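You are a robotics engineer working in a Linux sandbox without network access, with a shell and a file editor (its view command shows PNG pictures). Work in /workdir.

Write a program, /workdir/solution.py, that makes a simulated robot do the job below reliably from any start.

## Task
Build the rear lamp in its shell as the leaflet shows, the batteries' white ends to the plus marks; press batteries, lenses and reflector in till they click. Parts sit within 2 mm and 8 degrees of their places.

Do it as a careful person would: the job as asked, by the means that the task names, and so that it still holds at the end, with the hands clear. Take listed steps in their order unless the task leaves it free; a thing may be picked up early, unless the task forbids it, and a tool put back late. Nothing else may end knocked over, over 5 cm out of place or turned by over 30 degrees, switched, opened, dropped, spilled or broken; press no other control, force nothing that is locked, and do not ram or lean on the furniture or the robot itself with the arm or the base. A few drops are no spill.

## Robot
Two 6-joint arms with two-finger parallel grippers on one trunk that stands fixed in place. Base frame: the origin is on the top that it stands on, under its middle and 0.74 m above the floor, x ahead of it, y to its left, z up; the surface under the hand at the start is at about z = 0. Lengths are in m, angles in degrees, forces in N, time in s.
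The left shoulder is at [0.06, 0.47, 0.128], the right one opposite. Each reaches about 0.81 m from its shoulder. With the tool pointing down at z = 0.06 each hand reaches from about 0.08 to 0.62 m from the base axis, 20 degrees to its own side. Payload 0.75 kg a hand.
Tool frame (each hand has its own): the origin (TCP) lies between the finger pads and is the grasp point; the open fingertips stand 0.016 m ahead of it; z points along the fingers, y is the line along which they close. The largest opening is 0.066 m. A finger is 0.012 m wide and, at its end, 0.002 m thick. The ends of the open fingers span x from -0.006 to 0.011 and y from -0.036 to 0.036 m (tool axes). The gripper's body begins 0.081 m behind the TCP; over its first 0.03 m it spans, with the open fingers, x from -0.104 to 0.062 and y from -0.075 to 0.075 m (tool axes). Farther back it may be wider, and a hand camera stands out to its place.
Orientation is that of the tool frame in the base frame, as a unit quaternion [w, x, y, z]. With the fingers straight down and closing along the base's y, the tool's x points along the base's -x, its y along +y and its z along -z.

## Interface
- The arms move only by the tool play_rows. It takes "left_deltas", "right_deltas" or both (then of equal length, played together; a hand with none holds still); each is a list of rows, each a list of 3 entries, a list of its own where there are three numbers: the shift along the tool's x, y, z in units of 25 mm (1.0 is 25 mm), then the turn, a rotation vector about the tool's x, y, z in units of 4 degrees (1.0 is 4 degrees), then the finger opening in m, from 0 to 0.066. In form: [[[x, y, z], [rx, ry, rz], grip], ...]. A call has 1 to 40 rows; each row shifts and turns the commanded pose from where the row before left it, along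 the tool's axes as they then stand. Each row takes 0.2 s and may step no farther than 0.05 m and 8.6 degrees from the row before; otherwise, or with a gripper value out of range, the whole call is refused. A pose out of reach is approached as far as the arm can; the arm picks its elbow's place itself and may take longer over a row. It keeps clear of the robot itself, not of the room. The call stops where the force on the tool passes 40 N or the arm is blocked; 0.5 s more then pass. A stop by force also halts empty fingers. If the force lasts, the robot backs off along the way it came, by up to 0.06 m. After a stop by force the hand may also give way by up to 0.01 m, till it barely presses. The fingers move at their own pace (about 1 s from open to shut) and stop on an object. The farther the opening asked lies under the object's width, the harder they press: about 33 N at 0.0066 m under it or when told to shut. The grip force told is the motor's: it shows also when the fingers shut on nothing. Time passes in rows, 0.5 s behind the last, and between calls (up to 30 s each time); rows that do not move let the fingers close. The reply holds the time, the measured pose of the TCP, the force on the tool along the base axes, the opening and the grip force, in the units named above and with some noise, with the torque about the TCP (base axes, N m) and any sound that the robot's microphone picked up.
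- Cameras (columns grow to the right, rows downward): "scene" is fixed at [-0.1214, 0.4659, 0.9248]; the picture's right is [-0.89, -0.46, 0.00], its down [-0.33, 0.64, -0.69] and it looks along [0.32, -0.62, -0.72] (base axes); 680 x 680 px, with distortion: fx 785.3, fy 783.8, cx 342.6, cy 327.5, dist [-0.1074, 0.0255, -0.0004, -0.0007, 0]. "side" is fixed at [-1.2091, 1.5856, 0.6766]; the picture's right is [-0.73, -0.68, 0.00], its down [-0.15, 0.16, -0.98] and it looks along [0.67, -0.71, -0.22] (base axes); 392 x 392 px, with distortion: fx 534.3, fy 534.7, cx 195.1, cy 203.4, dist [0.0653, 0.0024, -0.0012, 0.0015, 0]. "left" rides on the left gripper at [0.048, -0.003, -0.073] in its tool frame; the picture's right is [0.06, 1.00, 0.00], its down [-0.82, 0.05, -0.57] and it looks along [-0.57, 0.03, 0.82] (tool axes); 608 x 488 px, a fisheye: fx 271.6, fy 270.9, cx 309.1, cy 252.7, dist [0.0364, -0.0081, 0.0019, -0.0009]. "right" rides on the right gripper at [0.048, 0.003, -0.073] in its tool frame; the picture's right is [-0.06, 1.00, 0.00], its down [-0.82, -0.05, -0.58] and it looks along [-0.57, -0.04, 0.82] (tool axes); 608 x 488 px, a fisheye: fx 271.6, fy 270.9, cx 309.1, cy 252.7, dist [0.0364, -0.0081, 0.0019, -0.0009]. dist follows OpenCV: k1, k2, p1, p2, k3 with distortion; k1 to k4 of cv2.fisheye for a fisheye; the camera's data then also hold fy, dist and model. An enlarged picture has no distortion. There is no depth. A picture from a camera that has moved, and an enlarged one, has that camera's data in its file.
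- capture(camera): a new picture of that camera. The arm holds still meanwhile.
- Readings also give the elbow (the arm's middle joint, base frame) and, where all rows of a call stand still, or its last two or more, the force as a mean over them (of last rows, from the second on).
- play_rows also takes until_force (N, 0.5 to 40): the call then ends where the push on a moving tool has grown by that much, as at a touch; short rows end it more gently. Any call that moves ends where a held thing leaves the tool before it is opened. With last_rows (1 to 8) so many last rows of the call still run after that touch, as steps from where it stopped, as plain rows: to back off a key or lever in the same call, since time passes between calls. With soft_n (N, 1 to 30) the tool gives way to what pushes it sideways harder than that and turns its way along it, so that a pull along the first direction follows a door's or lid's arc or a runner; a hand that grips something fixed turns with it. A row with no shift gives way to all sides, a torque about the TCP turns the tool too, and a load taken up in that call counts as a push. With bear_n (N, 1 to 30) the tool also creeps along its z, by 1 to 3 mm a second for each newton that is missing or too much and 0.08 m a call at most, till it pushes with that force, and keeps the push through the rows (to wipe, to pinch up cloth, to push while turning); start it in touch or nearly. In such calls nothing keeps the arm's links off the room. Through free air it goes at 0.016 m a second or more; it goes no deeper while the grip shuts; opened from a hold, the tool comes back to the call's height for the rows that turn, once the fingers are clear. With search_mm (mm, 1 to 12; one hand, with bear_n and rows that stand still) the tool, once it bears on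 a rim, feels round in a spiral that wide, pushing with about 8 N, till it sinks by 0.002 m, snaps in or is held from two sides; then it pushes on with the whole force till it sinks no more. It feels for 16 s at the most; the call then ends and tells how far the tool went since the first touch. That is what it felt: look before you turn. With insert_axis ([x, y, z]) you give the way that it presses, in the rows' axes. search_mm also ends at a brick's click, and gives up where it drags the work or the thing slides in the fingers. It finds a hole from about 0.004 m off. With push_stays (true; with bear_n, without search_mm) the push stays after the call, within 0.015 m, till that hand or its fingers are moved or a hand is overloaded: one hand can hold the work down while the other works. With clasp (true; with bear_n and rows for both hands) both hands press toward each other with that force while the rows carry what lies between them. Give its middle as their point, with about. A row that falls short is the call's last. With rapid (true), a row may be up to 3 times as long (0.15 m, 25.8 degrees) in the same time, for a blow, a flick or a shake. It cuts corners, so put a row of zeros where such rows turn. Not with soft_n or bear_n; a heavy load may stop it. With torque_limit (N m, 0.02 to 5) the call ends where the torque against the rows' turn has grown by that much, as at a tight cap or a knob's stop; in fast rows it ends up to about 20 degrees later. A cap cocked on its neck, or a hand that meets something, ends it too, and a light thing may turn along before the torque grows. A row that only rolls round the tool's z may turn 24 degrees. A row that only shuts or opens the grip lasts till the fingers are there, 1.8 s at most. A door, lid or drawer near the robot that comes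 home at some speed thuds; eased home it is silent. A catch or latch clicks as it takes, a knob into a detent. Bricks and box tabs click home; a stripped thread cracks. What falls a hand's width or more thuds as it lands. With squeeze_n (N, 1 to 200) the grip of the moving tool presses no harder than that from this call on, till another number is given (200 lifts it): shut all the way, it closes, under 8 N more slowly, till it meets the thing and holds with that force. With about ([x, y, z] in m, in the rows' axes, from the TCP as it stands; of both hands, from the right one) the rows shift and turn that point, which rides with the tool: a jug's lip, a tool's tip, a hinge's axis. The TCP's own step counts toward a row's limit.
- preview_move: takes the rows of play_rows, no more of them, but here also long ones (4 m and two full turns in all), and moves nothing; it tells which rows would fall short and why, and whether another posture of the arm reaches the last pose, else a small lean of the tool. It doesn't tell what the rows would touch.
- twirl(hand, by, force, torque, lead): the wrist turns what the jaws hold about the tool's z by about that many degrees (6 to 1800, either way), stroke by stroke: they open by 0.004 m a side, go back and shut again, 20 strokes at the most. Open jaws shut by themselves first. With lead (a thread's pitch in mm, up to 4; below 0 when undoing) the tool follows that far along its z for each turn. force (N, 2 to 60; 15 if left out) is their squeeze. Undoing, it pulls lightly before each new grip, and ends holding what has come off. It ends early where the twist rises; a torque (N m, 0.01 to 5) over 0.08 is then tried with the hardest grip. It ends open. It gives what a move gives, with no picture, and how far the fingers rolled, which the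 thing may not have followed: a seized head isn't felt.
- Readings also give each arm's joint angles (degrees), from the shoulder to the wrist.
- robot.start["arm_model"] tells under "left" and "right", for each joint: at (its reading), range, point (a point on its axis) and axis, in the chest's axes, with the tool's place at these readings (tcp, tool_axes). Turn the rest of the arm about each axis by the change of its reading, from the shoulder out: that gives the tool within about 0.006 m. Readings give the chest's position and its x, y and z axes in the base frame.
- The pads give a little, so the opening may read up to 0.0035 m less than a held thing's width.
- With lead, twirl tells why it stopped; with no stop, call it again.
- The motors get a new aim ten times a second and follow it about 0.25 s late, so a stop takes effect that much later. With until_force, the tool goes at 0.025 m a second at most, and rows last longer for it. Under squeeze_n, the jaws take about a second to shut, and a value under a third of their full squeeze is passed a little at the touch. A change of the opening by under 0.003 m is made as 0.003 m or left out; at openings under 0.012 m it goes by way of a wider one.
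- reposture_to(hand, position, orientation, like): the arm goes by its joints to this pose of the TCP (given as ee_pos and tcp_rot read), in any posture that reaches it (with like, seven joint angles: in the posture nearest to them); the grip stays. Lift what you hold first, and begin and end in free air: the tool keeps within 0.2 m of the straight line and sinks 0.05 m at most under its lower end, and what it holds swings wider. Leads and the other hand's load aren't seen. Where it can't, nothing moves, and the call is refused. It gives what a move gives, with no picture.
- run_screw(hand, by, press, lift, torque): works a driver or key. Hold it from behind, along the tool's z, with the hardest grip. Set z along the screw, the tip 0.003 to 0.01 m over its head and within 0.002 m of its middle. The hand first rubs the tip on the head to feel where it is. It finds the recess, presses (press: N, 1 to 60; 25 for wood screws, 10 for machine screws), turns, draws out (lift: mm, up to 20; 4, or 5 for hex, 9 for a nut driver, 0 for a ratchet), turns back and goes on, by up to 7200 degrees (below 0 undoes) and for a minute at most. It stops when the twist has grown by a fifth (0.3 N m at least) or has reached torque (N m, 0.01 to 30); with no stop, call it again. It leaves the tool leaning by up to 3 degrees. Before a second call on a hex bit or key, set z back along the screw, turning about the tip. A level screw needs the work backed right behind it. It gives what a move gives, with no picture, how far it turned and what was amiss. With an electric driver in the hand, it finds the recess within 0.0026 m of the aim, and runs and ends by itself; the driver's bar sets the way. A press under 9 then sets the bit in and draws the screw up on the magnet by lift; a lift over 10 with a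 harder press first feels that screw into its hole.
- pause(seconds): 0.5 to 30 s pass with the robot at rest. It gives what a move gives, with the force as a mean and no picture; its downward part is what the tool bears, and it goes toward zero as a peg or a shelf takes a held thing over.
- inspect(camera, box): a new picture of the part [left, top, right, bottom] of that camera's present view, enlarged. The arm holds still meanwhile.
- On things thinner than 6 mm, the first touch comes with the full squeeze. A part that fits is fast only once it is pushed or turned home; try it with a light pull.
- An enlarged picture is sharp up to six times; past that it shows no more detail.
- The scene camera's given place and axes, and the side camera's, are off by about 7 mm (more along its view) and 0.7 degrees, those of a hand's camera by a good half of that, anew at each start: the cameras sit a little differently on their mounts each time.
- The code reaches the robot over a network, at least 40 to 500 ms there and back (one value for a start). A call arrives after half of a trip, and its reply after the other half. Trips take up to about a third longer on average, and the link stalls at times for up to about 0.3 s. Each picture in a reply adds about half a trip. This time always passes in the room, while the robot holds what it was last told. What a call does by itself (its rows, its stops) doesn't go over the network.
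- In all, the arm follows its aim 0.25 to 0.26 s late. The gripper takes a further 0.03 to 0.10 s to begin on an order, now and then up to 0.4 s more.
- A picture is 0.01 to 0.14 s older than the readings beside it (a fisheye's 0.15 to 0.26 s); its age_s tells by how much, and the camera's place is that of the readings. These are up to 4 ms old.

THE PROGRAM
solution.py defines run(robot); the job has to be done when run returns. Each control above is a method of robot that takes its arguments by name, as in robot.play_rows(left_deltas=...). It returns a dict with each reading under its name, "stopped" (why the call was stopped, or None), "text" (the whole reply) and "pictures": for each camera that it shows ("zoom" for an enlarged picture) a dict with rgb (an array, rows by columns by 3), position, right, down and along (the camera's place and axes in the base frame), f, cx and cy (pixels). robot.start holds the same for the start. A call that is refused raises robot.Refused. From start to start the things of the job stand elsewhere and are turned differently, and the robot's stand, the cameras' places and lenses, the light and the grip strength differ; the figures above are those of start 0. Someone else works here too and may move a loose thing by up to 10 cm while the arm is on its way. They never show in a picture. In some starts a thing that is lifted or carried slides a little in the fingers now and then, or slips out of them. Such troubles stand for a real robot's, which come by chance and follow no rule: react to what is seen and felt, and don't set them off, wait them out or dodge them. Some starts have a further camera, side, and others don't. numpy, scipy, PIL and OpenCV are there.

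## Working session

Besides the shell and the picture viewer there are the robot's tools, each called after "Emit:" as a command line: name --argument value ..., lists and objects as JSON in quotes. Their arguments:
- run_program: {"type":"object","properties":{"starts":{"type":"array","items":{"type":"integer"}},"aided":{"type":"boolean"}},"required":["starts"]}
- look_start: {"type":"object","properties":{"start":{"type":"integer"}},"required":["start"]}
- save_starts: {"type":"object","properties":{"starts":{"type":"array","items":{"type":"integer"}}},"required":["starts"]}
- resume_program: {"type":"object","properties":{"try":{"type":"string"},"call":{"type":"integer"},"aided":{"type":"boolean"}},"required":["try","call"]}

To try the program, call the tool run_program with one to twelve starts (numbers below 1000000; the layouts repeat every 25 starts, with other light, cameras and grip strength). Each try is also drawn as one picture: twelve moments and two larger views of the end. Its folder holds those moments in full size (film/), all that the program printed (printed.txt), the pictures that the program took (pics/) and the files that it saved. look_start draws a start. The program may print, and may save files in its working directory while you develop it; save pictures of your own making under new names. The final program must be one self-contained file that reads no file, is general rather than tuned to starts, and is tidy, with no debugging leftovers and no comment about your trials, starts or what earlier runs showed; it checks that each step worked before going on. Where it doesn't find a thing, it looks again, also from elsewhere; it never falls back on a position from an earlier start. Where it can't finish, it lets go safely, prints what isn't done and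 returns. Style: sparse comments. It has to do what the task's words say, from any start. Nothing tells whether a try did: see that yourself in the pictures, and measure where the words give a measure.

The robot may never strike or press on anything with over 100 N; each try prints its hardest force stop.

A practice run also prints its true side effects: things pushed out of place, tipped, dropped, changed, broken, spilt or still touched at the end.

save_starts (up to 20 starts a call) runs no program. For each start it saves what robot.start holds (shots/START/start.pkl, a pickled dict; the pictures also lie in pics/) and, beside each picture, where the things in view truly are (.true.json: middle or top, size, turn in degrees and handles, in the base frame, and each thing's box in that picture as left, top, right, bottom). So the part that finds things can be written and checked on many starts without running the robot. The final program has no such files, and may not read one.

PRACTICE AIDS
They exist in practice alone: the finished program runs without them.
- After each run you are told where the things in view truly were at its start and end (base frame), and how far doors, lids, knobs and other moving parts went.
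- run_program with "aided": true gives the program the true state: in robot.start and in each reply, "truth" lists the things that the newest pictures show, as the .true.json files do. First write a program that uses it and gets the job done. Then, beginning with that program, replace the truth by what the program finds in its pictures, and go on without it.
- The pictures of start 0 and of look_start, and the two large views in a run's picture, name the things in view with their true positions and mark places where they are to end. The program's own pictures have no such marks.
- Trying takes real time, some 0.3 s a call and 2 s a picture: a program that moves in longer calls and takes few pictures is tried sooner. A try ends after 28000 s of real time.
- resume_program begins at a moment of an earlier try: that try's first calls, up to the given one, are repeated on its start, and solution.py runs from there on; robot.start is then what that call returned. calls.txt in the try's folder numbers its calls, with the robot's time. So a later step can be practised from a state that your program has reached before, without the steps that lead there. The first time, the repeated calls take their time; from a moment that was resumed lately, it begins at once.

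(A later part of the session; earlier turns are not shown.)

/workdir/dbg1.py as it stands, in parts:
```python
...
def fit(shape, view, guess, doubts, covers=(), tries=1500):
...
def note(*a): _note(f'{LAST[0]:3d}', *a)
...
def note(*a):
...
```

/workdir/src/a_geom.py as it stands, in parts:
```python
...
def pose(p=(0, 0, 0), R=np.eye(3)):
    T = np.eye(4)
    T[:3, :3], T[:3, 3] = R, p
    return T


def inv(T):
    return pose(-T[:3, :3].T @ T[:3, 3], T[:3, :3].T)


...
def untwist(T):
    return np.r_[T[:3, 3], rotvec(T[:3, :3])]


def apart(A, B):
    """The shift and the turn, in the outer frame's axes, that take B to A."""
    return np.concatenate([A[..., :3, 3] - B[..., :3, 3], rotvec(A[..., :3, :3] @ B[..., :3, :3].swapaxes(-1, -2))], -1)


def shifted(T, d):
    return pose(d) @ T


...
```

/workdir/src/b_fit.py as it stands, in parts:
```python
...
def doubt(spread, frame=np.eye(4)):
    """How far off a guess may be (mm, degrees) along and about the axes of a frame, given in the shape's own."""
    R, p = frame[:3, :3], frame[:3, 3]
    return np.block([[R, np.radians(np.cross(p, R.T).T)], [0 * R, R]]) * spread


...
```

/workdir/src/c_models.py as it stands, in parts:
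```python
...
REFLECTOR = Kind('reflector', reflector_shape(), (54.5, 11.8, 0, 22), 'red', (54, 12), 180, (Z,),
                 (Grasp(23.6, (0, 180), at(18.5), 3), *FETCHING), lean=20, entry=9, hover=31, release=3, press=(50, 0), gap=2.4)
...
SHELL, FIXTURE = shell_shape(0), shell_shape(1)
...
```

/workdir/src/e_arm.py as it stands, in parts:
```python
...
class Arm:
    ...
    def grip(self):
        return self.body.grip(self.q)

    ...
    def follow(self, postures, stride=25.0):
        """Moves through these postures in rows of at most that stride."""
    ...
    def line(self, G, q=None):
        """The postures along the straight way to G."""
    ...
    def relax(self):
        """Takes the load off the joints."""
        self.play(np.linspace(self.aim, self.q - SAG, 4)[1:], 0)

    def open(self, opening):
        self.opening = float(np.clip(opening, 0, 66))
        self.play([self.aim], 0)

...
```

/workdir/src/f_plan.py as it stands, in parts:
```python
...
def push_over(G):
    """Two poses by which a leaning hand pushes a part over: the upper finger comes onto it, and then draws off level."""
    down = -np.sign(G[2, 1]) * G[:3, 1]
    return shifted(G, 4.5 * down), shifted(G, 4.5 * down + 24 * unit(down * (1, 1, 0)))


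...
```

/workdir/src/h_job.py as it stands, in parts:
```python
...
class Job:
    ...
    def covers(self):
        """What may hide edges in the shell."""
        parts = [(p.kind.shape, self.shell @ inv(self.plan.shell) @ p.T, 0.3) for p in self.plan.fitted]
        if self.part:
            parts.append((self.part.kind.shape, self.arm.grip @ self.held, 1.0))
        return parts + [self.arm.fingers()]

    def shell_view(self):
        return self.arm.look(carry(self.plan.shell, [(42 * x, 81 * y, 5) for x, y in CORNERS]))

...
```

View /workdir/v/a.png

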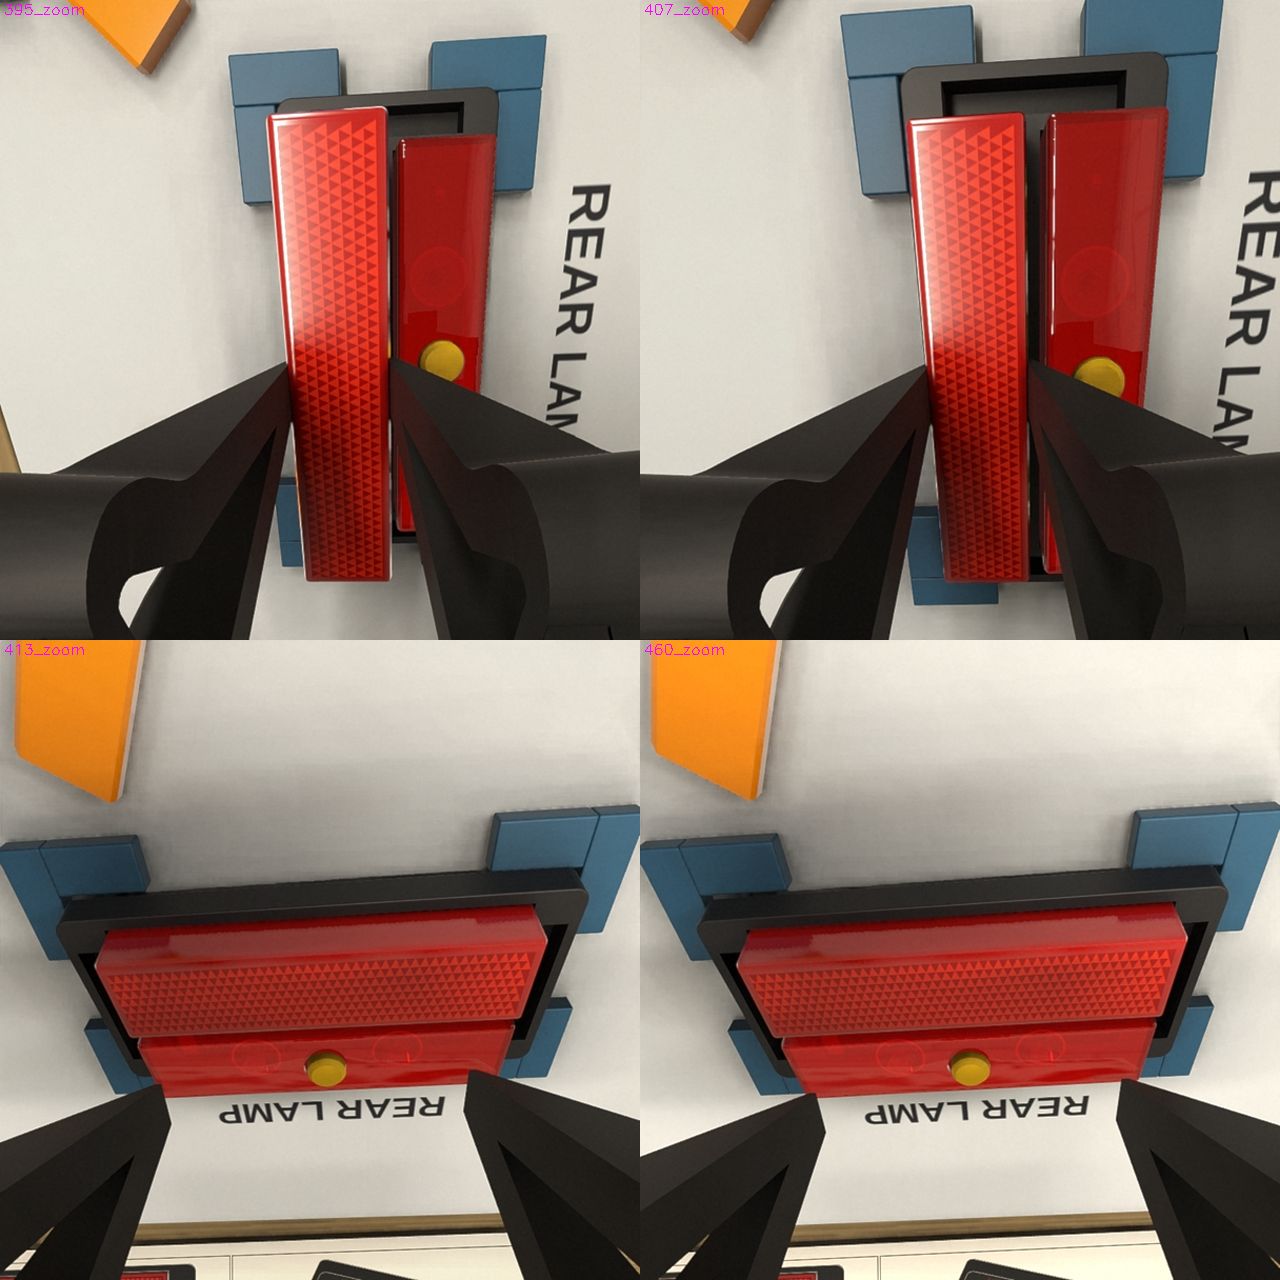

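View /workdir/v/inner.png

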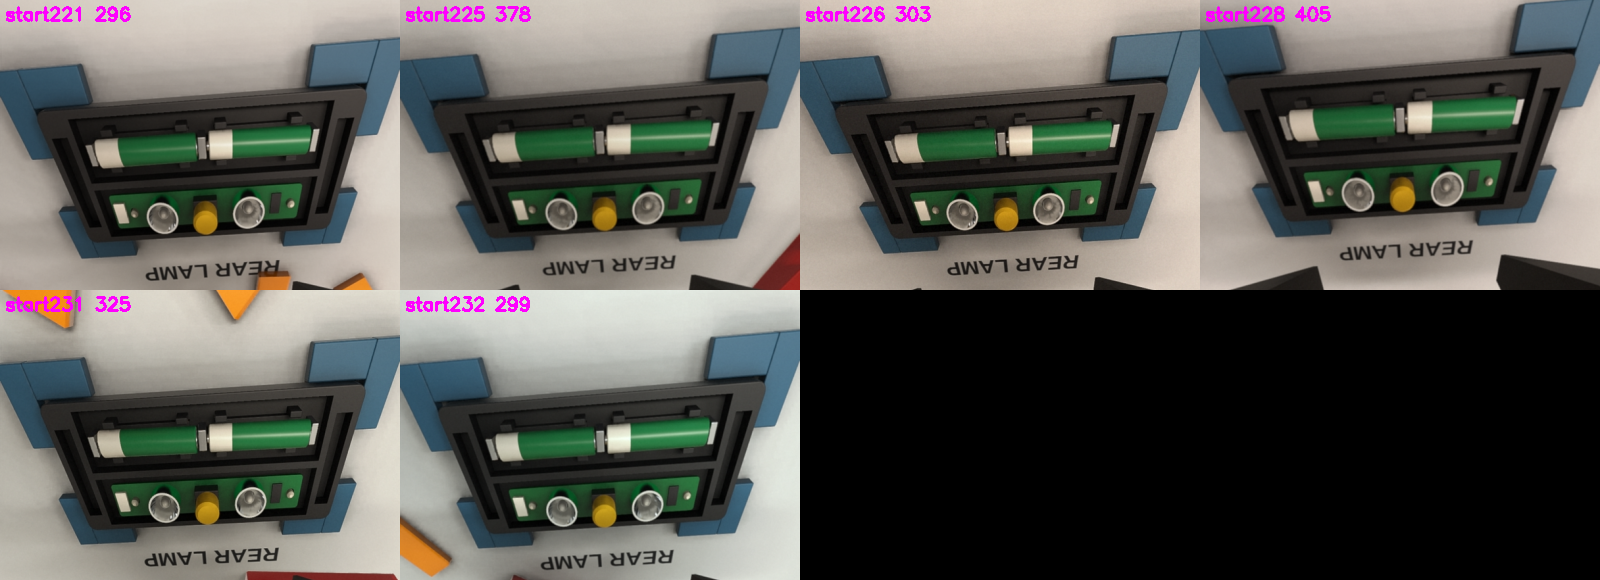

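```bash
cd /workdir; cat src/c_models.py; cat x15.py
```

```text
# ---------------------------------------------------------------- the shell, the fingers and the parts

RIM, FLOOR, POCKET, LED = 10.0, 2.3, 13.75, 22.0


def shell_shape(fixture):
    """The shell, and with that weight the fixture that it has some play in. The origin is on the mat under its middle."""
    s = Shape(2.5)
    for i in (-1, 1):
        s.line((i * 29, -64, RIM), (i * 29, 64, RIM))
        s.line((-25, i * 68, RIM), (25, i * 68, RIM))
        s.line((i * 29, -45, 0), (i * 29, 45, 0))
        s.line((-12, i * 68, 0), (12, i * 68, 0))
        s.rect(i * 1.6, i * 25.9, -55, 55, RIM)
        s.rect(i * 1.6, i * 25.9, -55, 55, FLOOR, 0.3)
        s.rect(-19.8, 19.8, i * 58.2, i * 65, RIM)
        s.block(i * 25.9, i * 29, -66, 66, 0, RIM)
        s.block(-27, 27, i * 65, i * 68, 0, RIM)
        s.block(-29, 29, i * 55, i * 58.2, 0, RIM)
        for j in (-1, 1):
            s.circle((i * 25, j * 64, RIM), 4, 1, heading((i, j)) - 45, 90)
            corners = np.array([(29, 45, 0), (41, 45, 0), (41, 80, 0), (12, 80, 0), (12, 68.5, 0)]) * (i, j, 1)
            for a, b in zip(corners, corners[1:]):
                s.line(a + 6 * Z, b + 6 * Z, fixture)
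                s.line(a, b, fixture / 2)
            for a in corners:
                s.line(a, a + 6 * Z, fixture / 2)
            s.block(i * 29, i * 41, j * 45, j * 80, 0, 6)
            s.block(i * 12, i * 41, j * 68.5, j * 80, 0, 6)
    for y, half in ((-48.7, 1.5), (0, 1.8), (48.7, 1.5)):
        s.box(-POCKET - 4.1, -POCKET + 4.1, y - half, y + half, FLOOR, 14, 1, 0, 0)
    s.block(-1.6, 1.6, -55, 55, 0, RIM)
    s.block(-29, 29, -66, 66, 0, FLOOR)
    for y in (-38, 44):
        s.circle((POCKET, y, 6), 3.3, 0.5)
    return s


def finger_corners(opening, back):
    """Both fingers' cross sections that far behind their tips, in the grip's frame."""
    corners = FINGER_TIP + FINGER_TAPER * back + (0, opening / 2, 0)
    return np.array([corners, corners * (1, -1, 1)])


def finger_edges(opening):
    s = Shape(1.5)
    for k in (-1, 1):
        a, b, back, outer, front = (np.array([(5.15, -0.09, 0), (-5.15, -0.2, -0.47), (-19.4, 3.83, -40),
                                              (5.25, 3.32, -3.54), (12.76, 19.45, -40)]) + (0, opening / 2, 0)) * (1, k, 1)
        for ends in ((a, b), (b, back), (outer, front)):
            s.line(*ends)
    return s


def finger_solids(opening):
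    s = Shape(1)
    for tip, root in zip(finger_corners(opening, 0), finger_corners(opening, 70)):
        s.hull(np.r_[tip, root])
    return s


def board_shape():
    s = Shape(1.5)
    s.box(-49, 49, -8.5, 8.5, 0, 1.6, 1, 0, 0.5)
    s.box(-5.9, 5.9, -5.9, 5.9, 1.6, 8.5, 2, 1, 1)
    s.box(34, 39, -5, 5, 1.6, 2.7, 1.5, 0, 0.3)
    s.box(-47.5, -41.9, -5, 5, 1.6, 3.4, 1.5, 0, 0.5)
    s.cylinder(0, 0, 2.25, 8.5, 11.6)
    for z in (8.5, 11.6):
        s.circle((0, 0, z), 2.25, 0.7)
    for x in (-LED, LED):
        s.cylinder(x, 0, 2.47, 1.6, 6.35)
        s.circle((x, 0, 1.6), 2.47)
        s.domes.append((np.array([x, 0, 6.35]), 2.47))
    for x in (-38, 44):
        s.circle((x, 0, 1.6), 1.86, 1.5)
    return s


def cup_shape():
    s = Shape(0.8)
    s.rods.append((0 * Z, 10 * Z, 7.8, 0.5))
    for z, r, weight in ((10, 7.8, 1), (10, 6.94, 1), (0, 7.8, 0.35), (2.2, 2.75, 1.8), (0, 2.75, 0.3)):
        s.circle((0, 0, z), r, weight)
    wall = np.array([(2.9, 0, 0), (7.8, 0, 0), (7.8, 0, 10), (7.25, 0, 10), (2.9, 0, 2.2)])
    for a in range(0, 360, 30):
        s.hull(np.r_[wall @ turn(Z, a), wall @ turn(Z, a + 31)])
    return s


def button_shape():
    s = Shape(0.8)
    s.cylinder(0, 0, 5.8, 0, 10.5)
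    for z, r in ((0, 2.4), (0, 5.8), (10.5, 5.8), (12, 4.6)):
        s.circle((0, 0, z), r)
    return s


def battery_shape():
    """z points to the white end."""
    s = Shape(1.0)
    s.cylinder(0, 0, 5.15, -22.1, 20.9)
    for z in (-22.1, 11.1, 20.9):
        s.circle((0, 0, z), 5.15, 2)
    return s


def prism(step, levels, ends=1.0):
    """A chamfered box; each level gives half its length and width, its height and its weight."""
    s = Shape(step)
    rings = np.array([[(i * x, j * y, z) for i, j in CORNERS] for x, y, z, _ in levels])
    for ring, level in zip(rings, levels):
        for k in range(4):
            s.line(ring[k - 1], ring[k], level[3] * (1 if k % 2 else ends))
    s.hull(rings.reshape(-1, 3))
    return s, rings


def lens_shape():
    s, _ = prism(2, ((54.6, 11.8, 0, 0.5), (54.3, 11.57, 20.6, 1), (52.9, 10.15, 22, 0.3)), 2)
    s.circle((0, 0, 22), 6.5, 2)
    return s


def reflector_shape():
    return prism(2, ((54.5, 11.75, 0, 0.5), (54.15, 11.45, 20.4, 1), (52.5, 9.85, 22, 0.4)), 2)[0]


def side_lens_shape():
    """The narrower chamfer is the lead-in at the foot."""
    s, rings = prism(1.2, ((18.73, 2.27, -11, 1), (19.65, 3.2, -9.8, 1), (19.65, 3.2, 9.53, 1), (18.45, 1.98, 11, 1)))
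    for a, b in zip(rings[:-1].reshape(-1, 3), rings[1:].reshape(-1, 3)):
        s.line(a, b)
    return s


class Grasp:
    """A way to hold a part of that width there: the fingers close along an aim's y, and their tips go that deep past it.
    The hand may pitch freely, and take any of the spins about the part's z. Fingers that close askew turn the part."""

    def __init__(self, width, spins, aims, depth, costs=0, skew=0):
        self.width, self.spins, self.depth, self.skew = width, np.array(spins), depth, skew
        holds = np.array([aim @ pose(R=hand_down(0, pitch)) @ pose(depth * Z) for aim in aims for pitch in PITCHES])
        self.holds = np.array([pose(R=turn(Z, spin)) @ holds for spin in spins])
        self.costs = np.repeat(costs + np.zeros(len(aims)), len(PITCHES))


@dataclass(eq=False)
class Kind:
    """A kind of part: its looks, how it lies, how it is held and how it goes in."""
    name: str
    shape: Shape
    size: tuple           # half its length and width, its lowest and highest z
    colour: str           # None for a mirror
    patch: tuple          # half sizes of its coloured patch from above
    fold: int             # the turn about z after which it is the same
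    rests: tuple          # directions that may point up as it lies, the usual one first
    grasps: tuple         # the first is for fitting it, others only for taking it to a better place
    lean: float           # how far the hand may lean when it puts the part in
    entry: float          # how far above its seat it begins to engage
    hover: float = 21     # how far above its seat it is clear of all the other parts
    release: float = 0    # how far above its seat it is let go; below zero the fingers push it home
    press: tuple = None   # for a part that clicks: finger opening and turn to press on its top
    gap: float = 4.5      # how far the fingers can open in the shell

    def __post_init__(self):
        x, y, low, high = self.size
        self.low, self.high = np.array([-x, -y, low]), np.array([x, y, high])
        self.middle, self.round, self.long = (self.low + self.high) / 2, self.fold < 90, x > 40
        self.corners = np.array(list(product(*zip(self.low, self.high))))
        self.level = 0.8 * np.ptp(self.corners @ self.rests[0])

    def bottom(self, T):
        if self.round:
            return carry(T, [self.low[2] * Z, self.high[2] * Z])[:, 2].min() - self.high[0] * norm(T[:2, 2])
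        return carry(T, self.corners)[:, 2].min()


def at(*heights):
    return [pose(height * Z) for height in heights]


def fallen_grasp(roll):
    """A shallow hold from above, of a lens or reflector that lies rolled onto its side or back."""
    width, height = (22, 8) if roll % 180 else (23.6, 6)
    aims = [pose(11 * Z, turn(X, -roll)) @ pose((x, 0, height), turn(Z, spin))
            for spin in (0, 180) for x in (0, -20, 20, -40, 40)]
    return Grasp(width, (0,), aims, 3, (0, 0.7, 0.7, 1.2, 1.2) * 2)


ANY = range(0, 360, 15)
END_ON = np.array([pose(R=turn(X, 90)), pose(R=turn(X, -90))])
FETCHING = (Grasp(23.6, (0, 180), [pose((x, 0, 16)) for x in (-20, 20, -40, 40)], 5, (0.7, 0.7, 1.2, 1.2)),
            *(Grasp(23.6, (0, 180), at(16), 5, 2.5, skew) for skew in (-40, 40)))

BOARD = Kind('circuit board', board_shape(), (49, 8.5, 0, 9), 'green', (49, 8), 360, (Z,),
             (Grasp(11.8, (0, 90, 180, 270), at(6), 2),), lean=20, entry=7)
CUP = Kind('mirror cup', cup_shape(), (7.8, 7.8, 0, 10), None, (7, 7), 15, (Z, X, -Z),
           (Grasp(15.6, ANY, at(6.8), 3),), lean=50, entry=7.5)
BUTTON = Kind('button', button_shape(), (5.8, 5.8, 0, 12), 'yellow', (5, 5), 15, (Z, X, -Z),
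              (Grasp(11.6, ANY, at(7.5), 3), Grasp(12, ANY, pose(6 * Z) @ END_ON, 2, 2.5)), lean=50, entry=4.5)
BATTERY = Kind('battery', battery_shape(), (5.2, 5.2, -22, 22), 'green', (16, 5), 15, (X,),
               (Grasp(10.3, ANY, at(0, -5.5, 5.5), 2.5, (0, 1.2, 1.2)), Grasp(10.3, ANY, at(-11, 11), 2.5, 1),
                Grasp(44.3, ANY, END_ON, 2.5, 1.3)), lean=20, entry=8, release=-2, press=(16, 0))
LENS = Kind('lamp lens', lens_shape(), (54.5, 11.8, 0, 22), 'red', (54, 12), 180, (Z,),
            (Grasp(23.6, (0, 180), at(17), 5), *FETCHING), lean=20, entry=8, hover=35, release=-2, press=(50, 0))
REFLECTOR = Kind('reflector', reflector_shape(), (54.5, 11.8, 0, 22), 'red', (54, 12), 180, (Z,),
                 (Grasp(23.6, (0, 180), at(18.5), 3), *FETCHING), lean=20, entry=9, hover=31, release=3, press=(50, 0), gap=2.4)
SIDE = Kind('side lens', side_lens_shape(), (19.6, 3.2, -11, 11), 'orange', (19, 11), 180, (Y, Z, -Z),
            (Grasp(39.3, (90, 270), at(4.3), 2.5), Grasp(22, (0, 180), END_ON, 2.5, 0.7)),
            lean=50, entry=8.5, hover=31, release=1.5, press=(14, 90))
KINDS = LENS, REFLECTOR, BOARD, SIDE, BATTERY, BUTTON, CUP
SHELL, FIXTURE = shell_shape(0), shell_shape(1)
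# The blocks on the mat, from the fixture's middle: x, y, half length, half width and height.
BLOCKS = ([(-19.5, y, 15, 2, 6) for y in (119, 131, 169, 181)] + [(-107.5, y, 12, 3, 8) for y in (101, 156.3)]
          + [(x, y, 10, 2.5, 8) for x in (-68, -112) for y in (-129.5, -159.5)]
          + [(26.5 * x, 62.5 * y, 14.5, 17.5, 6) for x, y in CORNERS])

BOARD_SEAT = pose((POCKET, 0, 7.6), turn(Z, 90))
ON_BOARD = [(CUP, pose((-LED, 0, 1.6))), (CUP, pose((LED, 0, 1.6))), (BUTTON, pose((0, 0, 8.5)))]


@dataclass(eq=False)
class Step:
    kind: Kind
    seat: np.ndarray      # in the shell's frame
    placed: bool = False  # a part has been left there
    sure: bool = False    # and has been seen or heard to sit right
    tries: int = 10


def leaflet():
    return [Step(BOARD, BOARD_SEAT), *(Step(kind, BOARD_SEAT @ seat) for kind, seat in ON_BOARD),
            *(Step(BATTERY, pose((-POCKET, side * 24.5, 11.5), turn(X, 90))) for side in (-1, 1)),
            Step(LENS, pose((POCKET, 0, 2.7), turn(Z, 90))), Step(REFLECTOR, pose((-POCKET, 0, 2.7), turn(Z, 90))),
            *(Step(SIDE, pose((0, side * 61.6, 13.6))) for side in (-1, 1))]


_build, _run = Job.build, run
def build(self):
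    self.find_shell(); self.calibrate(); self.find_fingers()
    for step in self.steps[:6]: step.placed = True
    for step in self.steps[4:6]: step.sure = True
    self.find_shell = self.calibrate = self.find_fingers = lambda: None
    _build(self)
Job.build = build
def run(robot):
    robot.start['pictures'] = robot.capture(camera='right')['pictures']
    print(list(robot.start))
    _run(robot)
```

```bash
cd /workdir; cat src/e_arm.py; cat src/f_plan.py
```

```text
# ---------------------------------------------------------------- moving

class Trouble(Exception):
    """A step did not work."""


class Unreachable(Trouble):
    """The arm cannot get there."""


class Lost(Trouble):
    """A part is nowhere to be seen."""


class Fast(Trouble):
    """A part holds fast in the shell."""


def rows_along(tools, opening):
    steps = [untwist(inv(a) @ b) for a, b in zip(tools, tools[1:])]
    return [[(d[:3] / 25).tolist(), (d[3:] / 4).tolist(), opening / 1000] for d in steps]


class Arm:
    """The right arm. Poses are those of the grip, the point between the fingertips."""

    def __init__(self, robot):
        self.robot, self.chain = robot, Chain(robot.start, 'right')
        self.clicked = False
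        self.read(robot.start)
        self.aim, self.opening = self.q - SAG, 66.0
        self.lens = robot.start['pictures']['right']
        self.body = Body(self.chain, inv(self.tool) @ camera_pose(self.lens))

    def read(self, reply):
        w, x, y, z = reply['right_tcp_rot']
        self.tool = pose(1000 * np.array(reply['right_ee_pos']), Rotation.from_quat([x, y, z, w]).as_matrix())
        q = np.array(reply['right_joint angles'])[self.chain.used]
        T = self.chain.forward(q)
        J = self.chain.jacobian(q, T[:3, 3])
        self.q = q + np.linalg.solve(J.T @ J + 2 * np.eye(6), J.T @ apart(self.tool, T))
        self.width, self.stopped = 1000 * reply['right_width'], reply.get('stopped')
        self.force = np.array(reply['right_wrist_force'])
        if 'out of reach' in reply.get('text', ''):
            self.stopped = self.stopped or 'a row fell short'
        self.reply = reply  #D
        odd = [l for l in reply.get('text', '').split('\n') if not l.startswith(('time_s', 'left_', 'right_', 'right joints', 'chest', 'stops so far'))]  #D
        if any(odd) or self.stopped: note('   REPLY', odd, self.stopped)  #D

    @property
    def grip(self):
        return self.body.grip(self.q)

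    def call(self, control, **arguments):
        """Any reply may bring a sound: a snap is a part's click, a pop is a part that comes out again."""
        try:
            reply = control(**arguments)
        except self.robot.Refused as refusal:
            raise Trouble(f'the robot refused: {refusal}') from refusal
        for sound in re.findall(r'\b(?:snap|pop)\b', f"{reply.get('heard')} {reply.get('text')}"):
            self.clicked = sound == 'snap'
        if reply.get('heard') and 'time_s' not in reply: note('   HEARD', reply['heard'], repr(reply['text']))  #D
        return reply

    def play(self, aims, idle=5.0):
        """Commands these postures, one a row. Up to the idle force, the joints are within their play of the aim."""
        before, aims = self.q, np.r_[[self.aim], aims]
        rows = rows_along(self.chain.forward(np.r_[aims, [aims[-1]] * 2]), self.opening)
        for first in range(0, len(rows), 40):
            self.read(self.call(self.robot.play_rows, right_deltas=rows[first:first + 40]))
            self.aim = self.q - SAG if self.stopped else aims[:first + 41][-1]
            if self.stopped:
                raise Trouble(f'the arm stopped: {self.stopped}')
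        KIN.append(np.r_[self.q, self.aim, self.force, self.reply['right_ft_torque'], idle > 5])  #D
        if abs(self.force).max() < idle:
            way, slack = np.sign(aims[-1] - aims[-2]), self.aim + SAG - self.q
            slack += 0.5 * (way * PLAY - slack) * (way * (self.q - before) > 0.1)
            self.aim = self.q - SAG + np.clip(slack, -PLAY - 0.2, PLAY + 0.2)

    def follow(self, postures, stride=25.0):
        """Moves through these postures in rows of at most that stride."""
        path = np.r_[[self.q], postures]
        aims = [self.aim]
        for a, b in zip(path, path[1:]):
            slack = np.clip(aims[-1] + SAG - a + 6 * (b - a), -PLAY, PLAY)
            aims += [a - SAG + slack, b - SAG + slack]
        aims = np.array(aims)
        tools = self.chain.forward(aims)
        steps = apart(tools[1:], tools[:-1])
        rows = np.maximum(norm(steps[:, :3], axis=1) / stride, norm(steps[:, 3:], axis=1) / min(6.5, stride))
        marks = np.r_[0, np.cumsum(rows + 1e-6)]
        at = np.linspace(0, marks[-1], int(np.ceil(marks[-1])) + 1)[1:]
        self.play(np.array([np.interp(at, marks, joint) for joint in aims.T]).T, 5 + stride)

    def line(self, G, q=None):
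        """The postures along the straight way to G."""
        q = self.q if q is None else q
        start = self.body.grip(q)
        d = apart(G, start)
        count = int(max(norm(d[:3]) / 6, norm(d[3:]) / 5)) + 1
        postures = []
        for share in np.arange(1, count + 1) / count:
            q, reached = self.body.solve(pose(start[:3, 3] + share * d[:3], turn(d[3:], share) @ start[:3, :3]), q)
            if not reached:
                raise Unreachable('out of reach')
            postures.append(q)
        return postures

    def nudge(self, G, stride=2.0):
        """One short move toward G, which first takes up the joints' play."""
        step, slack = self.line(G)[-1] - self.q, self.aim + SAG - self.q
        way = np.sign(step) * (abs(step) > FINE)
        taut = self.aim + way * np.maximum(0.9 * PLAY - way * slack, 0)
        count = int(np.clip(norm(apart(G, self.grip)[:3]) / stride + 1, 1, 38))
        self.play(taut + np.outer(np.arange(count + 1) / count, 0.85 * abs(way) * step))

    def settle(self, G, within=0.6, rounds=6):
        """Brings the grip to G; height counts for less than the other directions."""
        for _ in range(rounds):
            miss = apart(G, self.grip)
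            if norm(miss * (1, 1, 0.5, 0.6, 0.6, 0.8)) < within:
                return
            self.nudge(G)

    def bear(self, force):
        """Pushes straight down with about that force: each joint is aimed past where it stands by its share of the load."""
        load = -force * np.degrees(self.chain.jacobian(self.q, self.tool[:3, 3])[2]) / 1000
        lead = load / STIFFNESS + PLAY * np.clip(load, -1, 1)
        self.play(np.linspace(self.aim, self.q - SAG + lead, 4)[1:], 0)

    def relax(self):
        """Takes the load off the joints."""
        self.play(np.linspace(self.aim, self.q - SAG, 4)[1:], 0)

    def open(self, opening):
        self.opening = float(np.clip(opening, 0, 66))
        self.play([self.aim], 0)

    def look(self, points):
        """An enlarged picture of the hand camera that holds these points."""
        camera = self.body.camera(self.q)
        seen = carry(inv(camera), points)
        seen = np.clip(seen[:, :2] / np.maximum(seen[:, 2:], 1), -1.3, 1.3)
        want = (seen.min(0) + seen.max(0)) / 2 + np.array([[-0.5], [0.5]]) * max(np.ptp(seen, axis=0).max(), 0.38)
        box = np.arctan(want)
        for _ in range(30):
            corners = np.array([(x, y) for x in box[:, 0] for y in box[:, 1]])
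            r = norm(corners, axis=1, keepdims=True) + 1e-9
            corners *= np.tan(np.minimum(r, 1.3)) / r
            box += 0.4 * (np.arctan(want) - np.arctan([corners.min(0), corners.max(0)]))
        box = np.clip(box * self.lens['f'] + (self.lens['cx'], self.lens['cy']), 0, self.lens['rgb'].shape[1::-1])
        reply = self.call(self.robot.inspect, camera='right', box=np.rint(box).astype(int).ravel().tolist())
        TRUTH.update(now=reply.get('truth'), keys=list(reply))  #D
        return View(reply['pictures']['zoom'], camera)

    def preview(self, postures):
        """The numbers of those postures, from 1, that the robot would fall short of."""
        rows = rows_along(self.chain.forward(np.r_[[self.aim], postures - SAG]), self.opening)
        text = self.call(self.robot.preview_move, right_deltas=rows)['text']
        note('  preview', postures[-1], text[:100])  #D
        return {int(row) for listed in re.findall(r'fall short: row ([\d, ]+)', text) for row in re.findall(r'\d+', listed)}

    def fingers(self):
        """The fingers, as something that hides edges."""
        return finger_solids(self.width), self.grip, 1.0


def park_left(robot):
    """Takes the left hand out of the work space."""
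    w, x, y, z = robot.start['left_tcp_rot']
    R, here = Rotation.from_quat([x, y, z, w]).as_matrix(), 1000 * np.array(robot.start['left_ee_pos'])
    if here[1] < 350:
        there = np.array([min(here[0], 320), 420, max(here[2], 230)])
        tools = [pose(p, R) for p in np.linspace(here, there, int(norm(there - here) / 25) + 2)]
        robot.play_rows(left_deltas=rows_along(tools, 66))


# ---------------------------------------------------------------- choosing postures and ways

class Box:
    """Something in the way, which the fingers keep room from."""

    def __init__(self, T, low, high, room):
        self.T, self.low, self.high, self.room = T, np.array(low), np.array(high), room

    @property
    def middle(self):
        return carry(self.T, (self.low + self.high) / 2)

    def distance(self, points):
        out = abs(carry(inv(self.T), points) - (self.low + self.high) / 2) - (self.high - self.low) / 2
        return norm(np.maximum(out, 0), axis=-1) + np.minimum(out.max(-1), 0)


class Part(Box):
    """A part, or what may be one: merit tells how well the pictures bear it out."""

    def __init__(self, kind, T, merit=1.0, room=5):
        super().__init__(T, kind.low, kind.high, room)
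        self.kind, self.merit = kind, merit


@dataclass
class Move:
    cost: float = np.inf
    grasp: Grasp = None
    hold: np.ndarray = None  # the grip in the part's frame
    end: np.ndarray = None   # where the part goes


def trunk_gap(G):
    """How far the hand is from the trunk, a foot with a post that leans backward."""
    x, y, z = np.moveaxis(carry(G, OUTLINE), -1, 0)
    return (np.hypot(x + 0.58 * np.maximum(z - 100, 0), y) - np.interp(z, (45, 70, 110), (58, 46, 32))).min(-1)


def push_over(G):
    """Two poses by which a leaning hand pushes a part over: the upper finger comes onto it, and then draws off level."""
    down = -np.sign(G[2, 1]) * G[:3, 1]
    return shifted(G, 4.5 * down), shifted(G, 4.5 * down + 24 * unit(down * (1, 1, 0)))


class Planner:
    """Keeps the hand clear of the table, the parts, the robot's own posts and the leaflets behind the mat."""

    def __init__(self, arm, steps):
        self.arm, self.body, self.steps = arm, arm.body, steps
        self.fixed, self.loose, self.strayed, self.answers = [], [], pose(), {}

    @property
    def shell(self):
        return self.body.fixture @ self.strayed

    @property
    def fitted(self):
        return [Part(step.kind, self.shell @ step.seat, room=2) for step in self.steps if step.placed]

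    @property
    def likely(self):
        return [part for part in self.loose if part.merit > 0.3]

    def in_shell(self, part):
        return (abs(carry(inv(self.shell), part.middle)[:2]) < (30, 69)).all()

    def ground(self, kind, place):
        """The height of what a loose part lies on there: the bench, the shell's floor or the board."""
        x, y, _ = carry(inv(self.shell), place)
        if kind.long or abs(x) > 29 or abs(y) > 58:
            return self.shell[2, 3] - 2
        return self.shell[2, 3] + (BOARD_SEAT[2, 3] + 1.6 if x > 0 and self.steps[0].placed else FLOOR + 2)

    def clearance(self, G):
        points = carry(G, BULK)
        gaps = [points[..., 2] - 5, norm(points[..., :2] - self.arm.chain.points[0, :2], axis=-1) - 75]
        if self.body.fixture is not None:
            x, y, z = np.moveaxis(carry(inv(self.body.fixture), points), -1, 0)
            gaps[0] = z
            gaps += [np.maximum(z - 30, np.maximum(abs(x) - 30, abs(y) - 70)), 0.9 * (self.back - 30 - points[..., 0]) + 0.45 * z]
        return np.minimum(np.min(gaps + [part.distance(points) for part in self.likely], axis=(0, -1)), trunk_gap(G))

    @property
    def back(self):
        """Where the leaflets stand."""
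        return self.body.fixture[0, 3] + 190

    def costs(self, G):
        """The postures for a stack of grip poses, and how awkward each is."""
        q, room = self.body.reach(G)
        gap = self.clearance(G)
        elbow = q[..., 2] - np.clip(q[..., 2], STRETCHED, FOLDED)
        cost = np.maximum(1 - room / 15, 0) + 2 * np.maximum(1 - gap / 30, 0) ** 2 + (elbow / 15) ** 2
        return q, np.where((room > 2) & (gap > 6), cost, np.inf)

    def outward(self, G):
        """Away from the arm's own base or the trunk: of length one close to them, and nil farther off."""
        base, trunk = (G[:3, 3] - self.arm.chain.points[0]) * (1, 1, 0), G[:3, 3] * (1, 1, 0)
        return unit(base) * ramp(norm(base), 220, 150) + unit(trunk) * ramp(norm(trunk), 170, 110)

    def above(self, G, height):
        """Over G, and clear of the robot's own body. The last of the way down lies in the plane between the fingers."""
        out, height = self.outward(G), max(height, 0)
        return shifted(G, height * (Z + 0.8 * out) - 0.8 * min(height, 12) * (out @ G[:3, 1]) * G[:3, 1])

    def rise(self, q, height):
        """The postures from q up to that height. A stretched arm gets there by its shoulder."""
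        G = self.body.grip(q)
        if q[2] > STRETCHED:
            with suppress(Unreachable):
                return self.arm.line(self.above(G, height - G[2, 3]), q)
        return [q - (0, max(height - G[2, 3], 0) / 9, 0, 0, 0, 0)]

    def allows(self, G):
        """Asks the robot whether it can come down to G, with room to spare from its own body."""
        if G.tobytes() not in self.answers:
            near = shifted(G, -8 * self.outward(G))
            down = self.body.reach(np.array([self.above(near, height) for height in (60, 28, 12, 0)]))[0]
            over = np.linspace(self.arm.q, down[0], 5)[1:-1]
            self.answers[G.tobytes()] = max(self.arm.preview(np.r_[over, down]), default=0) <= len(over)
        return self.answers[G.tobytes()]

    def way(self, postures):
        """Through these postures by the joints, at an even height."""
        path = np.concatenate([np.linspace(a, b, int(abs(b - a).max() / 4) + 2)[1:] for a, b in zip(postures, postures[1:])])
        G = self.body.grip(path)
        ends = self.body.grip(np.array([postures[0], postures[-1]]))[:, 2, 3]
        G[:, 2, 3] = np.maximum(G[:, 2, 3], np.linspace(*ends, len(path) + 1)[1:])
        lifted, reached = self.body.solve(G, path)
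        return list(np.where(reached[:, None], lifted, path)), self.clearance(G).min()

    def go(self, G):
        """Up, over and down to G."""
        arm = self.arm
        q, room = self.body.reach(G)
        if room < 0 or self.clearance(G) < 0:
            raise Unreachable('out of reach')
        now = arm.grip
        if norm(apart(G, now)[[0, 1, 3, 4, 5]]) < 12 and abs(q - arm.q).max() < 60:
            arm.follow(arm.line(G), 10)
            return
        up, down = self.rise(arm.q, TRAVEL), [q] + self.rise(q, TRAVEL)
        over, gap = self.way([up[-1], down[-1]])
        if gap < min(20, self.clearance(np.array([now, G])).min() - 2):
            hub = self.body.reach(pose(np.r_[MIDDLE, 115], hand_down(0)))[0]
            over = self.way([up[-1], np.r_[hub[:5], up[-1][5]], np.r_[hub[:5], q[5]], down[-1]])[0]
        arm.follow(up + over + down[-2::-1])

    def gaze(self, point, distance, pitch=0, yaw=None):
        """Goes where the camera sees the point from about that far, clear of the fingers."""
        options = np.array(list(product(range(-180, 180, 15), pitch + np.array([0, 15, -15, 30, -30, -45]), (1, 1.25, 1.6))))
        G = np.array([pose(point, hand_down(y, p)) @ pose(-CAMERA - far * distance * turn(Y, -8) @ Z) for y, p, far in options])
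        q, cost = self.costs(G)
        yaws, pitches, far = options.T
        cost += abs(pitches - pitch) / 15 + 10 * (far - 1) + np.where((G[:, 2, 3] < 38) | (q[:, 2] > FOLDED), np.inf, 0)
        cost += abs(q - self.arm.q).max(1) / 200 if yaw is None else abs(wrap(yaws - yaw)) / 30
        if not np.isfinite(cost.min()):
            raise Unreachable('nowhere to look from')
        self.go(G[cost.argmin()])

    def hold_costs(self, part, grasp, lean, taking):
        """The holds of a part where it lies (taking) or where it is to go, and how awkward each is."""
        G = part.T @ pose(R=turn(Z, grasp.skew * taking)) @ grasp.holds
        tips = carry(G, FINGER_TIP[:2])[..., 2].min(-1) - abs(G[..., 2, 1]) * grasp.width / 2
        lowest = part.middle[2] - 1.2 if part.kind is BOARD else part.kind.bottom(part.T) + 0.7
        G[..., 2, 3] += np.maximum(lowest - tips, 0) * taking
        tilt = np.degrees(np.arccos(np.clip(-G[..., 2, 2], -1, 1)))
        camera_low = -np.degrees(np.arcsin(G[..., 2, 0].clip(-1, 1)))
        able = (tilt < lean + 1) & (abs(G[..., 2, 1]) < 0.42) & (taking | (camera_low < 21))
        cost = np.where(able, (tilt / 30) ** 2 + 8 * abs(G[..., 2, 1]) + grasp.costs, np.inf)
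        if able.any():
            cost[able] += self.costs(G[able])[1] + self.costs(shifted(G[able], 35 * Z))[1] / 2
        if able.any() and (taking or lean > 20):
            cost[able] += self.crowding(part, grasp, G[able])
        return G, cost

    def crowding(self, part, grasp, G):
        """How much the things around a part are in the fingers' way."""
        corners = np.concatenate([finger_corners(grasp.width + gap, back)
                                  for gap, back in ((1, 0), (6, 0), (6, 7), (6, 14), (6, 22))])
        fingers = carry(G, np.r_[corners, (corners + np.roll(corners, 1, 1)) / 2].reshape(-1, 3))
        others = self.fixed + self.likely + [p for p in self.fitted if p.kind is not BOARD]
        if not self.in_shell(part):
            others.append(Box(self.shell, (-29, -68, 0), (29, 68, RIM), 3))
        elif self.steps[0].placed and (part.kind is CUP or part.kind is BUTTON and part.T[2, 2] < 0.7):
            others.append(Box(self.shell @ BOARD_SEAT, (-5.9, -5.9, 0), (5.9, 5.9, 11.6), 6))
        return sum(6 * np.clip(1 - other.distance(fingers).min(-1) / other.room, 0, 2) ** 2
                   for other in others if other is not part and other.distance(part.middle) < 40 + part.high.max())

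    def best_move(self, part, goal, grasp, lean, ask=True):
        """The hold that best suits both taking a part and putting it at the goal."""
        G, take = self.hold_costs(part, grasp, 52, True)
        put = self.hold_costs(Part(part.kind, goal), grasp, lean, False)[1]
        turns = grasp.spins[None] - grasp.spins[:, None]
        cost = np.where((turns % part.kind.fold == 0)[..., None], take[:, None] + put[None], np.inf)
        if part.kind is BOARD:
            cost[1::2] += 0.5
        for _ in range(80):
            a, b, k = np.unravel_index(cost.argmin(), cost.shape)
            if not ask or np.isinf(cost.min()) or self.allows(G[a, k]):
                return Move(cost.min(), grasp, inv(part.T) @ G[a, k], goal @ pose(R=turn(Z, turns[a, b])))
            cost[a, :, k] = np.inf
        return Move()

    def best_stage(self, part, goal, spots):
        """The move that lays a part down so that it can be taken for its goal, and the cost of the move after it."""
        kind, stages, best, least = part.kind, [], (Move(), np.inf), np.inf
        for spot, up in product(spots, kind.rests[:2 if kind.round else 1]):
            for yaw in range(0, 360, 360 if kind.round and up[2] else 20):
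                T = resting(kind, up, spot, yaw)
                stages.append((self.best_move(Part(kind, T), goal, kind.grasps[0], kind.lean, False).cost, T))
        for grasp, (after, T) in product(kind.grasps, sorted(stages, key=lambda stage: stage[0])):
            if after + 2 * grasp.costs.min() < least and after + self.best_move(part, T, grasp, 50, False).cost < least:
                move = self.best_move(part, T, grasp, 50)
                if after + move.cost < least:
                    best, least = (move, after), after + move.cost - 0.1
        return best

    def best_edge(self, part, hold, roll, spots):
        """Where to set a fallen part on its edge, with room for the hand to lean over and draw off; else where to lay it."""
        rolls, places, yaws = zip(*product((roll - 50 * np.sign(roll), roll), spots, range(0, 360, 15)))
        Ts = np.array([resting(part.kind, (Z @ turn(X, r)).round(9), p, yaw) for r, p, yaw in zip(rolls, places, yaws)])
        flanks = np.concatenate([np.linspace((0, 18 * side, 0), (0, 75 * side, -97), 9) for side in (-1, 1)])
        swept, cost = np.r_[part.kind.corners, carry(hold, flanks)], 10.0 * np.equal(rolls, roll)
        others = [p for p in self.fixed + self.likely + [Box(self.shell, (-29, -68, 0), (29, 68, 25), 3)] if p is not part]
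        for T in Ts, np.array([push_over(T @ hold)[1] @ inv(hold) for T in Ts]):
            gap = np.min([other.distance(carry(T, swept)) for other in others], axis=(0, 2))
            cost += self.costs(T @ hold)[1] + 4 * np.maximum(1 - gap / 16, 0) ** 2
        for k in np.argsort(cost)[:12]:
            if np.isfinite(cost[k]) and self.allows(Ts[k] @ hold):
                note('  edge', cost[k], Ts[k][:3, 3], heading(Ts[k][:3, 0]))  #D
                return Ts[k]
        raise Unreachable(f'there is no room to turn the {part.kind.name} over')
```

```bash
cd /workdir; ls runs/069_start231 | head; cat runs/069_start231/pics/407_zoom.json | head -c 900; echo; cat x17.py | head -40; cat mk.sh final.sh; grep -h "held\|engaged" runs/062_start16*/log.txt | head -5
```

```text
calls.txt
film
film.png
pics
printed.txt
solution.py
{"position": [0.3139, -0.1838, 0.1182], "right": [0.9958, -0.085, 0.0355], "down": [-0.092, -0.9369, 0.3374], "along": [0.0046, -0.3392, -0.9406], "f": 416.3, "cx": 327.4, "cy": 410.2, "age_s": 0.157}


def build(self):
    park_left(self.robot); self.find_shell(); self.calibrate(); self.find_fingers()
    plan = self.plan
    part = self.examine(Part(CUP, pose((135, -376, 0))), False)
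    self.plan.fixed = self.plan.fixed
    note('PART', part.middle)
    G, cost = plan.hold_costs(part, CUP.grasps[0], 52, True)
    put = plan.hold_costs(Part(CUP, plan.shell @ self.steps[1].seat), CUP.grasps[0], CUP.lean, False)[1].min(0)
    note('finite', np.isfinite(cost).sum())
    for idx in np.argsort(cost, None)[:min(110, np.isfinite(cost).sum())]:
        a, k = np.unravel_index(idx, cost.shape)
        g, res = G[a, k], []
        for m in 8, 4, 0:
            near = shifted(g, -m * plan.outward(g))
            down = self.body.reach(np.array([plan.above(near, h) for h in (60, 28, 12, 0)]))[0]
            over = np.linspace(self.arm.q, down[0], 5)[1:-1]
            rows = rows_along(self.arm.chain.forward(np.r_[[self.arm.aim], np.r_[over, down] - SAG]), self.arm.opening)
            text = self.robot.preview_move(right_deltas=rows)['text']
            bad = sorted({int(row) for listed in re.findall(r'fall short: row ([\d, ]+)', text) for row in re.findall(r'\d+', listed)})
            res.append(''.join(map(str, bad)) or '-')
            if m == 8: first = text
            if not bad: break
        note('HOLD', round(cost[a, k], 1), round(put[k], 1), int(heading(-g[:3, 0])), PITCHES[k], np.round(self.body.reach(g)[0]).astype(int).tolist(), res, '#', first[:260].replace('\n', ' '))
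    raise Lost('probe')
Job.build = build
#!/bin/bash
# dev build
cd /workdir; cat src/a_geom.py dbg0.py src/[b-z]*.py dbg1.py "$@" > solution.py; python3 -c "import solution"
#!/bin/bash
cd /workdir; cat src/*.py | grep -v '  #D$' > solution.py
python3 -c "import solution" && grep -n "note(\|TRUTH\|KIN\b\|\.reply\|finish(\|#D" solution.py
python3 - <<'P'
import ast,re,collections
s=open('solution.py').read(); t=ast.parse(s)
words=collections.Counter(re.findall(r'[A-Za-z_]\w*',s))
names={n.name for n in ast.walk(t) if isinstance(n,(ast.FunctionDef,ast.ClassDef))}|{n.id for n in ast.walk(t) if isinstance(n,ast.Name)}|{n.attr for n in ast.walk(t) if isinstance(n,ast.Attribute) and isinstance(n.ctx,ast.Store)}|{a.asname or a.name for n in ast.walk(t) if isinstance(n,(ast.Import,ast.ImportFrom)) for a in n.names}
import builtins
print('once:',[n for n in names if words[n]==1 and not hasattr(builtins,n)])
for f in ast.walk(t):
    if isinstance(f,ast.FunctionDef):
        st={n.id for n in ast.walk(f) if isinstance(n,ast.Name) and isinstance(n.ctx,ast.Store)}|{a.arg for a in f.args.args}
        ld={n.id for n in ast.walk(f) if isinstance(n,ast.Name) and isinstance(n.ctx,ast.Load)}
        if st-ld-{'_','self'}: print('unused',f.name,st-ld-{'_','self'})
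print('lines',s.count('\n'),'longest',max(map(len,s.split('\n'))),'over130',sum(len(l)>130 for l in s.split('\n')))
P
 21   held 0.70 [ 0.12 -0.08  0.29 -0.    0.15 -0.02]
 21   held 0.70 [ 0.12 -0.08  0.3  -0.01  0.15 -0.02]
 21   held 0.70 [ 0.12 -0.08  0.3  -0.    0.15 -0.02]
 23   held 0.70 [ 0.13  0.06 -0.46 -0.11  0.1  -0.06]
 23   held 0.70 [ 0.14  0.06 -0.47 -0.11  0.1  -0.06]
```

```bash
cd /workdir; cat dbg0.py dbg1.py | head -70; cat > x19.py <<'E'


def let_go(self):
    arm, kind = self.arm, self.part.kind
    def tell(what):
        if kind is REFLECTOR:
            note('LETGO', what, apart(inv(self.shell) @ arm.grip, pose(R=(inv(self.shell) @ arm.grip)[:3, :3]))[:3], arm.width, arm.force)
            view = self.shell_view()
            T, score = fit(SHELL, view, self.shell, doubt((1, 1, 2.5, 1.5, 4, 1)), self.covers(), 4000)
            note('   shell', score, untwist(inv(self.shell) @ T))
    tell('before')
    arm.relax()
    tell('relaxed')
    self.part = None
    arm.open(self.grasp.width + kind.gap)
    tell('open')
    for out in push_over(arm.grip) if abs(arm.grip[2, 1]) > 0.55 else [arm.grip @ pose(-7 * Z)]:
        arm.follow(arm.line(out), 3)
    tell('up7')
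    arm.opening += 8
    arm.follow(arm.line(shifted(out, 16 * Z)), 6)
    tell('up23')
Job.let_go = let_go
E
./mk.sh x19.py
```

```text
import os, time
TRUTH, KIN = {}, []
np.set_printoptions(precision=2, suppress=True, linewidth=200)
def note(*a):
    with open('log.txt', 'a') as f:
        f.write(' '.join(f'{x:.2f}' if isinstance(x, float) else str(x) for x in a) + '\n')

_fit, _n = fit, [0]
def fit(shape, view, guess, doubts, covers=(), tries=1500):
    T, score = _fit(shape, view, guess, doubts, covers, tries)
    if not hasattr(view, 'no'):
        _n[0] += 1; view.no = _n[0]; view.fits = []
    view.fits.append((score, shape, T, covers))
    im = (255 * (view.rgb[..., ::-1] / 255.) ** 0.75).astype(np.uint8)
    k = 608 / len(im); im = cv2.resize(im, (608, 608), interpolation=cv2.INTER_CUBIC)
    best = {}
    for f in view.fits:
        if f[0] >= best.get(id(f[1]), (0,))[0]: best[id(f[1])] = f
    for j, (sc, sh, TT, cov) in enumerate(sorted(best.values(), key=lambda f: -f[0])[:2]):
        uv = visible_edges(sh, inv(view.camera) @ TT, view, [(c, inv(view.camera) @ w, g) for c, w, g in cov])[0]
        for p in uv: cv2.circle(im, tuple(np.rint(((p + 0.5) * k - 0.5) * 16).astype(int)), 14, [(0, 255, 255), (255, 0, 255)][j], -1, cv2.LINE_AA, 4)
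        cv2.putText(im, f'{view.no} {sc:.2f}', (5, 40 + 22 * j), 0, 0.7, (0, 0, 255), 2)
    cv2.imwrite(f'o{view.no:03d}.jpg', im)
    note(f'      [{view.no}]', end := '') if False else None
    LAST[0] = view.no
    return T, score
LAST = [0]
_note = note
def note(*a): _note(f'{LAST[0]:3d}', *a)
def finish(job):
    np.save('kin.npy', KIN)
    note('END', job.arm.reply['time_s'])
    if job.body.fixture is not None:
        with suppress(Trouble): job.plan.gaze(job.body.fixture[:3, 3], 200, 15, 0); job.see_shell()
_see_held = Job.see_held
def see_held(self, covers=()):
    look = self.arm.look
    def spy(points):
        v = look(points)
        if self.part.kind.long:
            import pickle
            pickle.dump(dict(rgb=v.rgb, f=v.f, cx=v.centre[0], cy=v.centre[1], camera=v.camera, grip=self.arm.grip, held=self.held, kind=self.part.kind.name, width=self.arm.width, shell=self.shell if covers else None), open(f'held{_n[0] + 1:03d}.pkl', 'wb'))
        return v
    self.arm.look = spy
    try: _see_held(self, covers)
    finally: del self.arm.look
Job.see_held = see_held
_note2 = note
def note(*a):
    _note2(*a)
    if a[0] in ('  fitted', '  engaged', 'TROUBLE', '  shell') and TRUTH.get('now') and NAME[0]:
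        th = TRUTH['now']; S = [t for t in th if t['name'] == 'lamp shell']
        if S:
            near = [(t['name'].split()[-1][:4], (1000 * (np.array(t['centre']) - S[0]['centre'])).round().astype(int).tolist(), round(t.get('tilt', 0))) for t in th if t['name'].split()[-1] in ('board', 'cup', 'button', 'battery', 'lens', 'reflector')]
            bad = [n for n in near if abs(n[1][0]) < 40 and abs(n[1][1]) < 75 and n[1][2] < 22 and n[0] in ('boar', 'cup', 'butt') and (n[2] > 5 or abs(n[1][0] - 14) > 1)]
            if bad != NAME[1]: _note2('      ODD', bad)
            NAME[1] = bad
NAME = [1, []]
```

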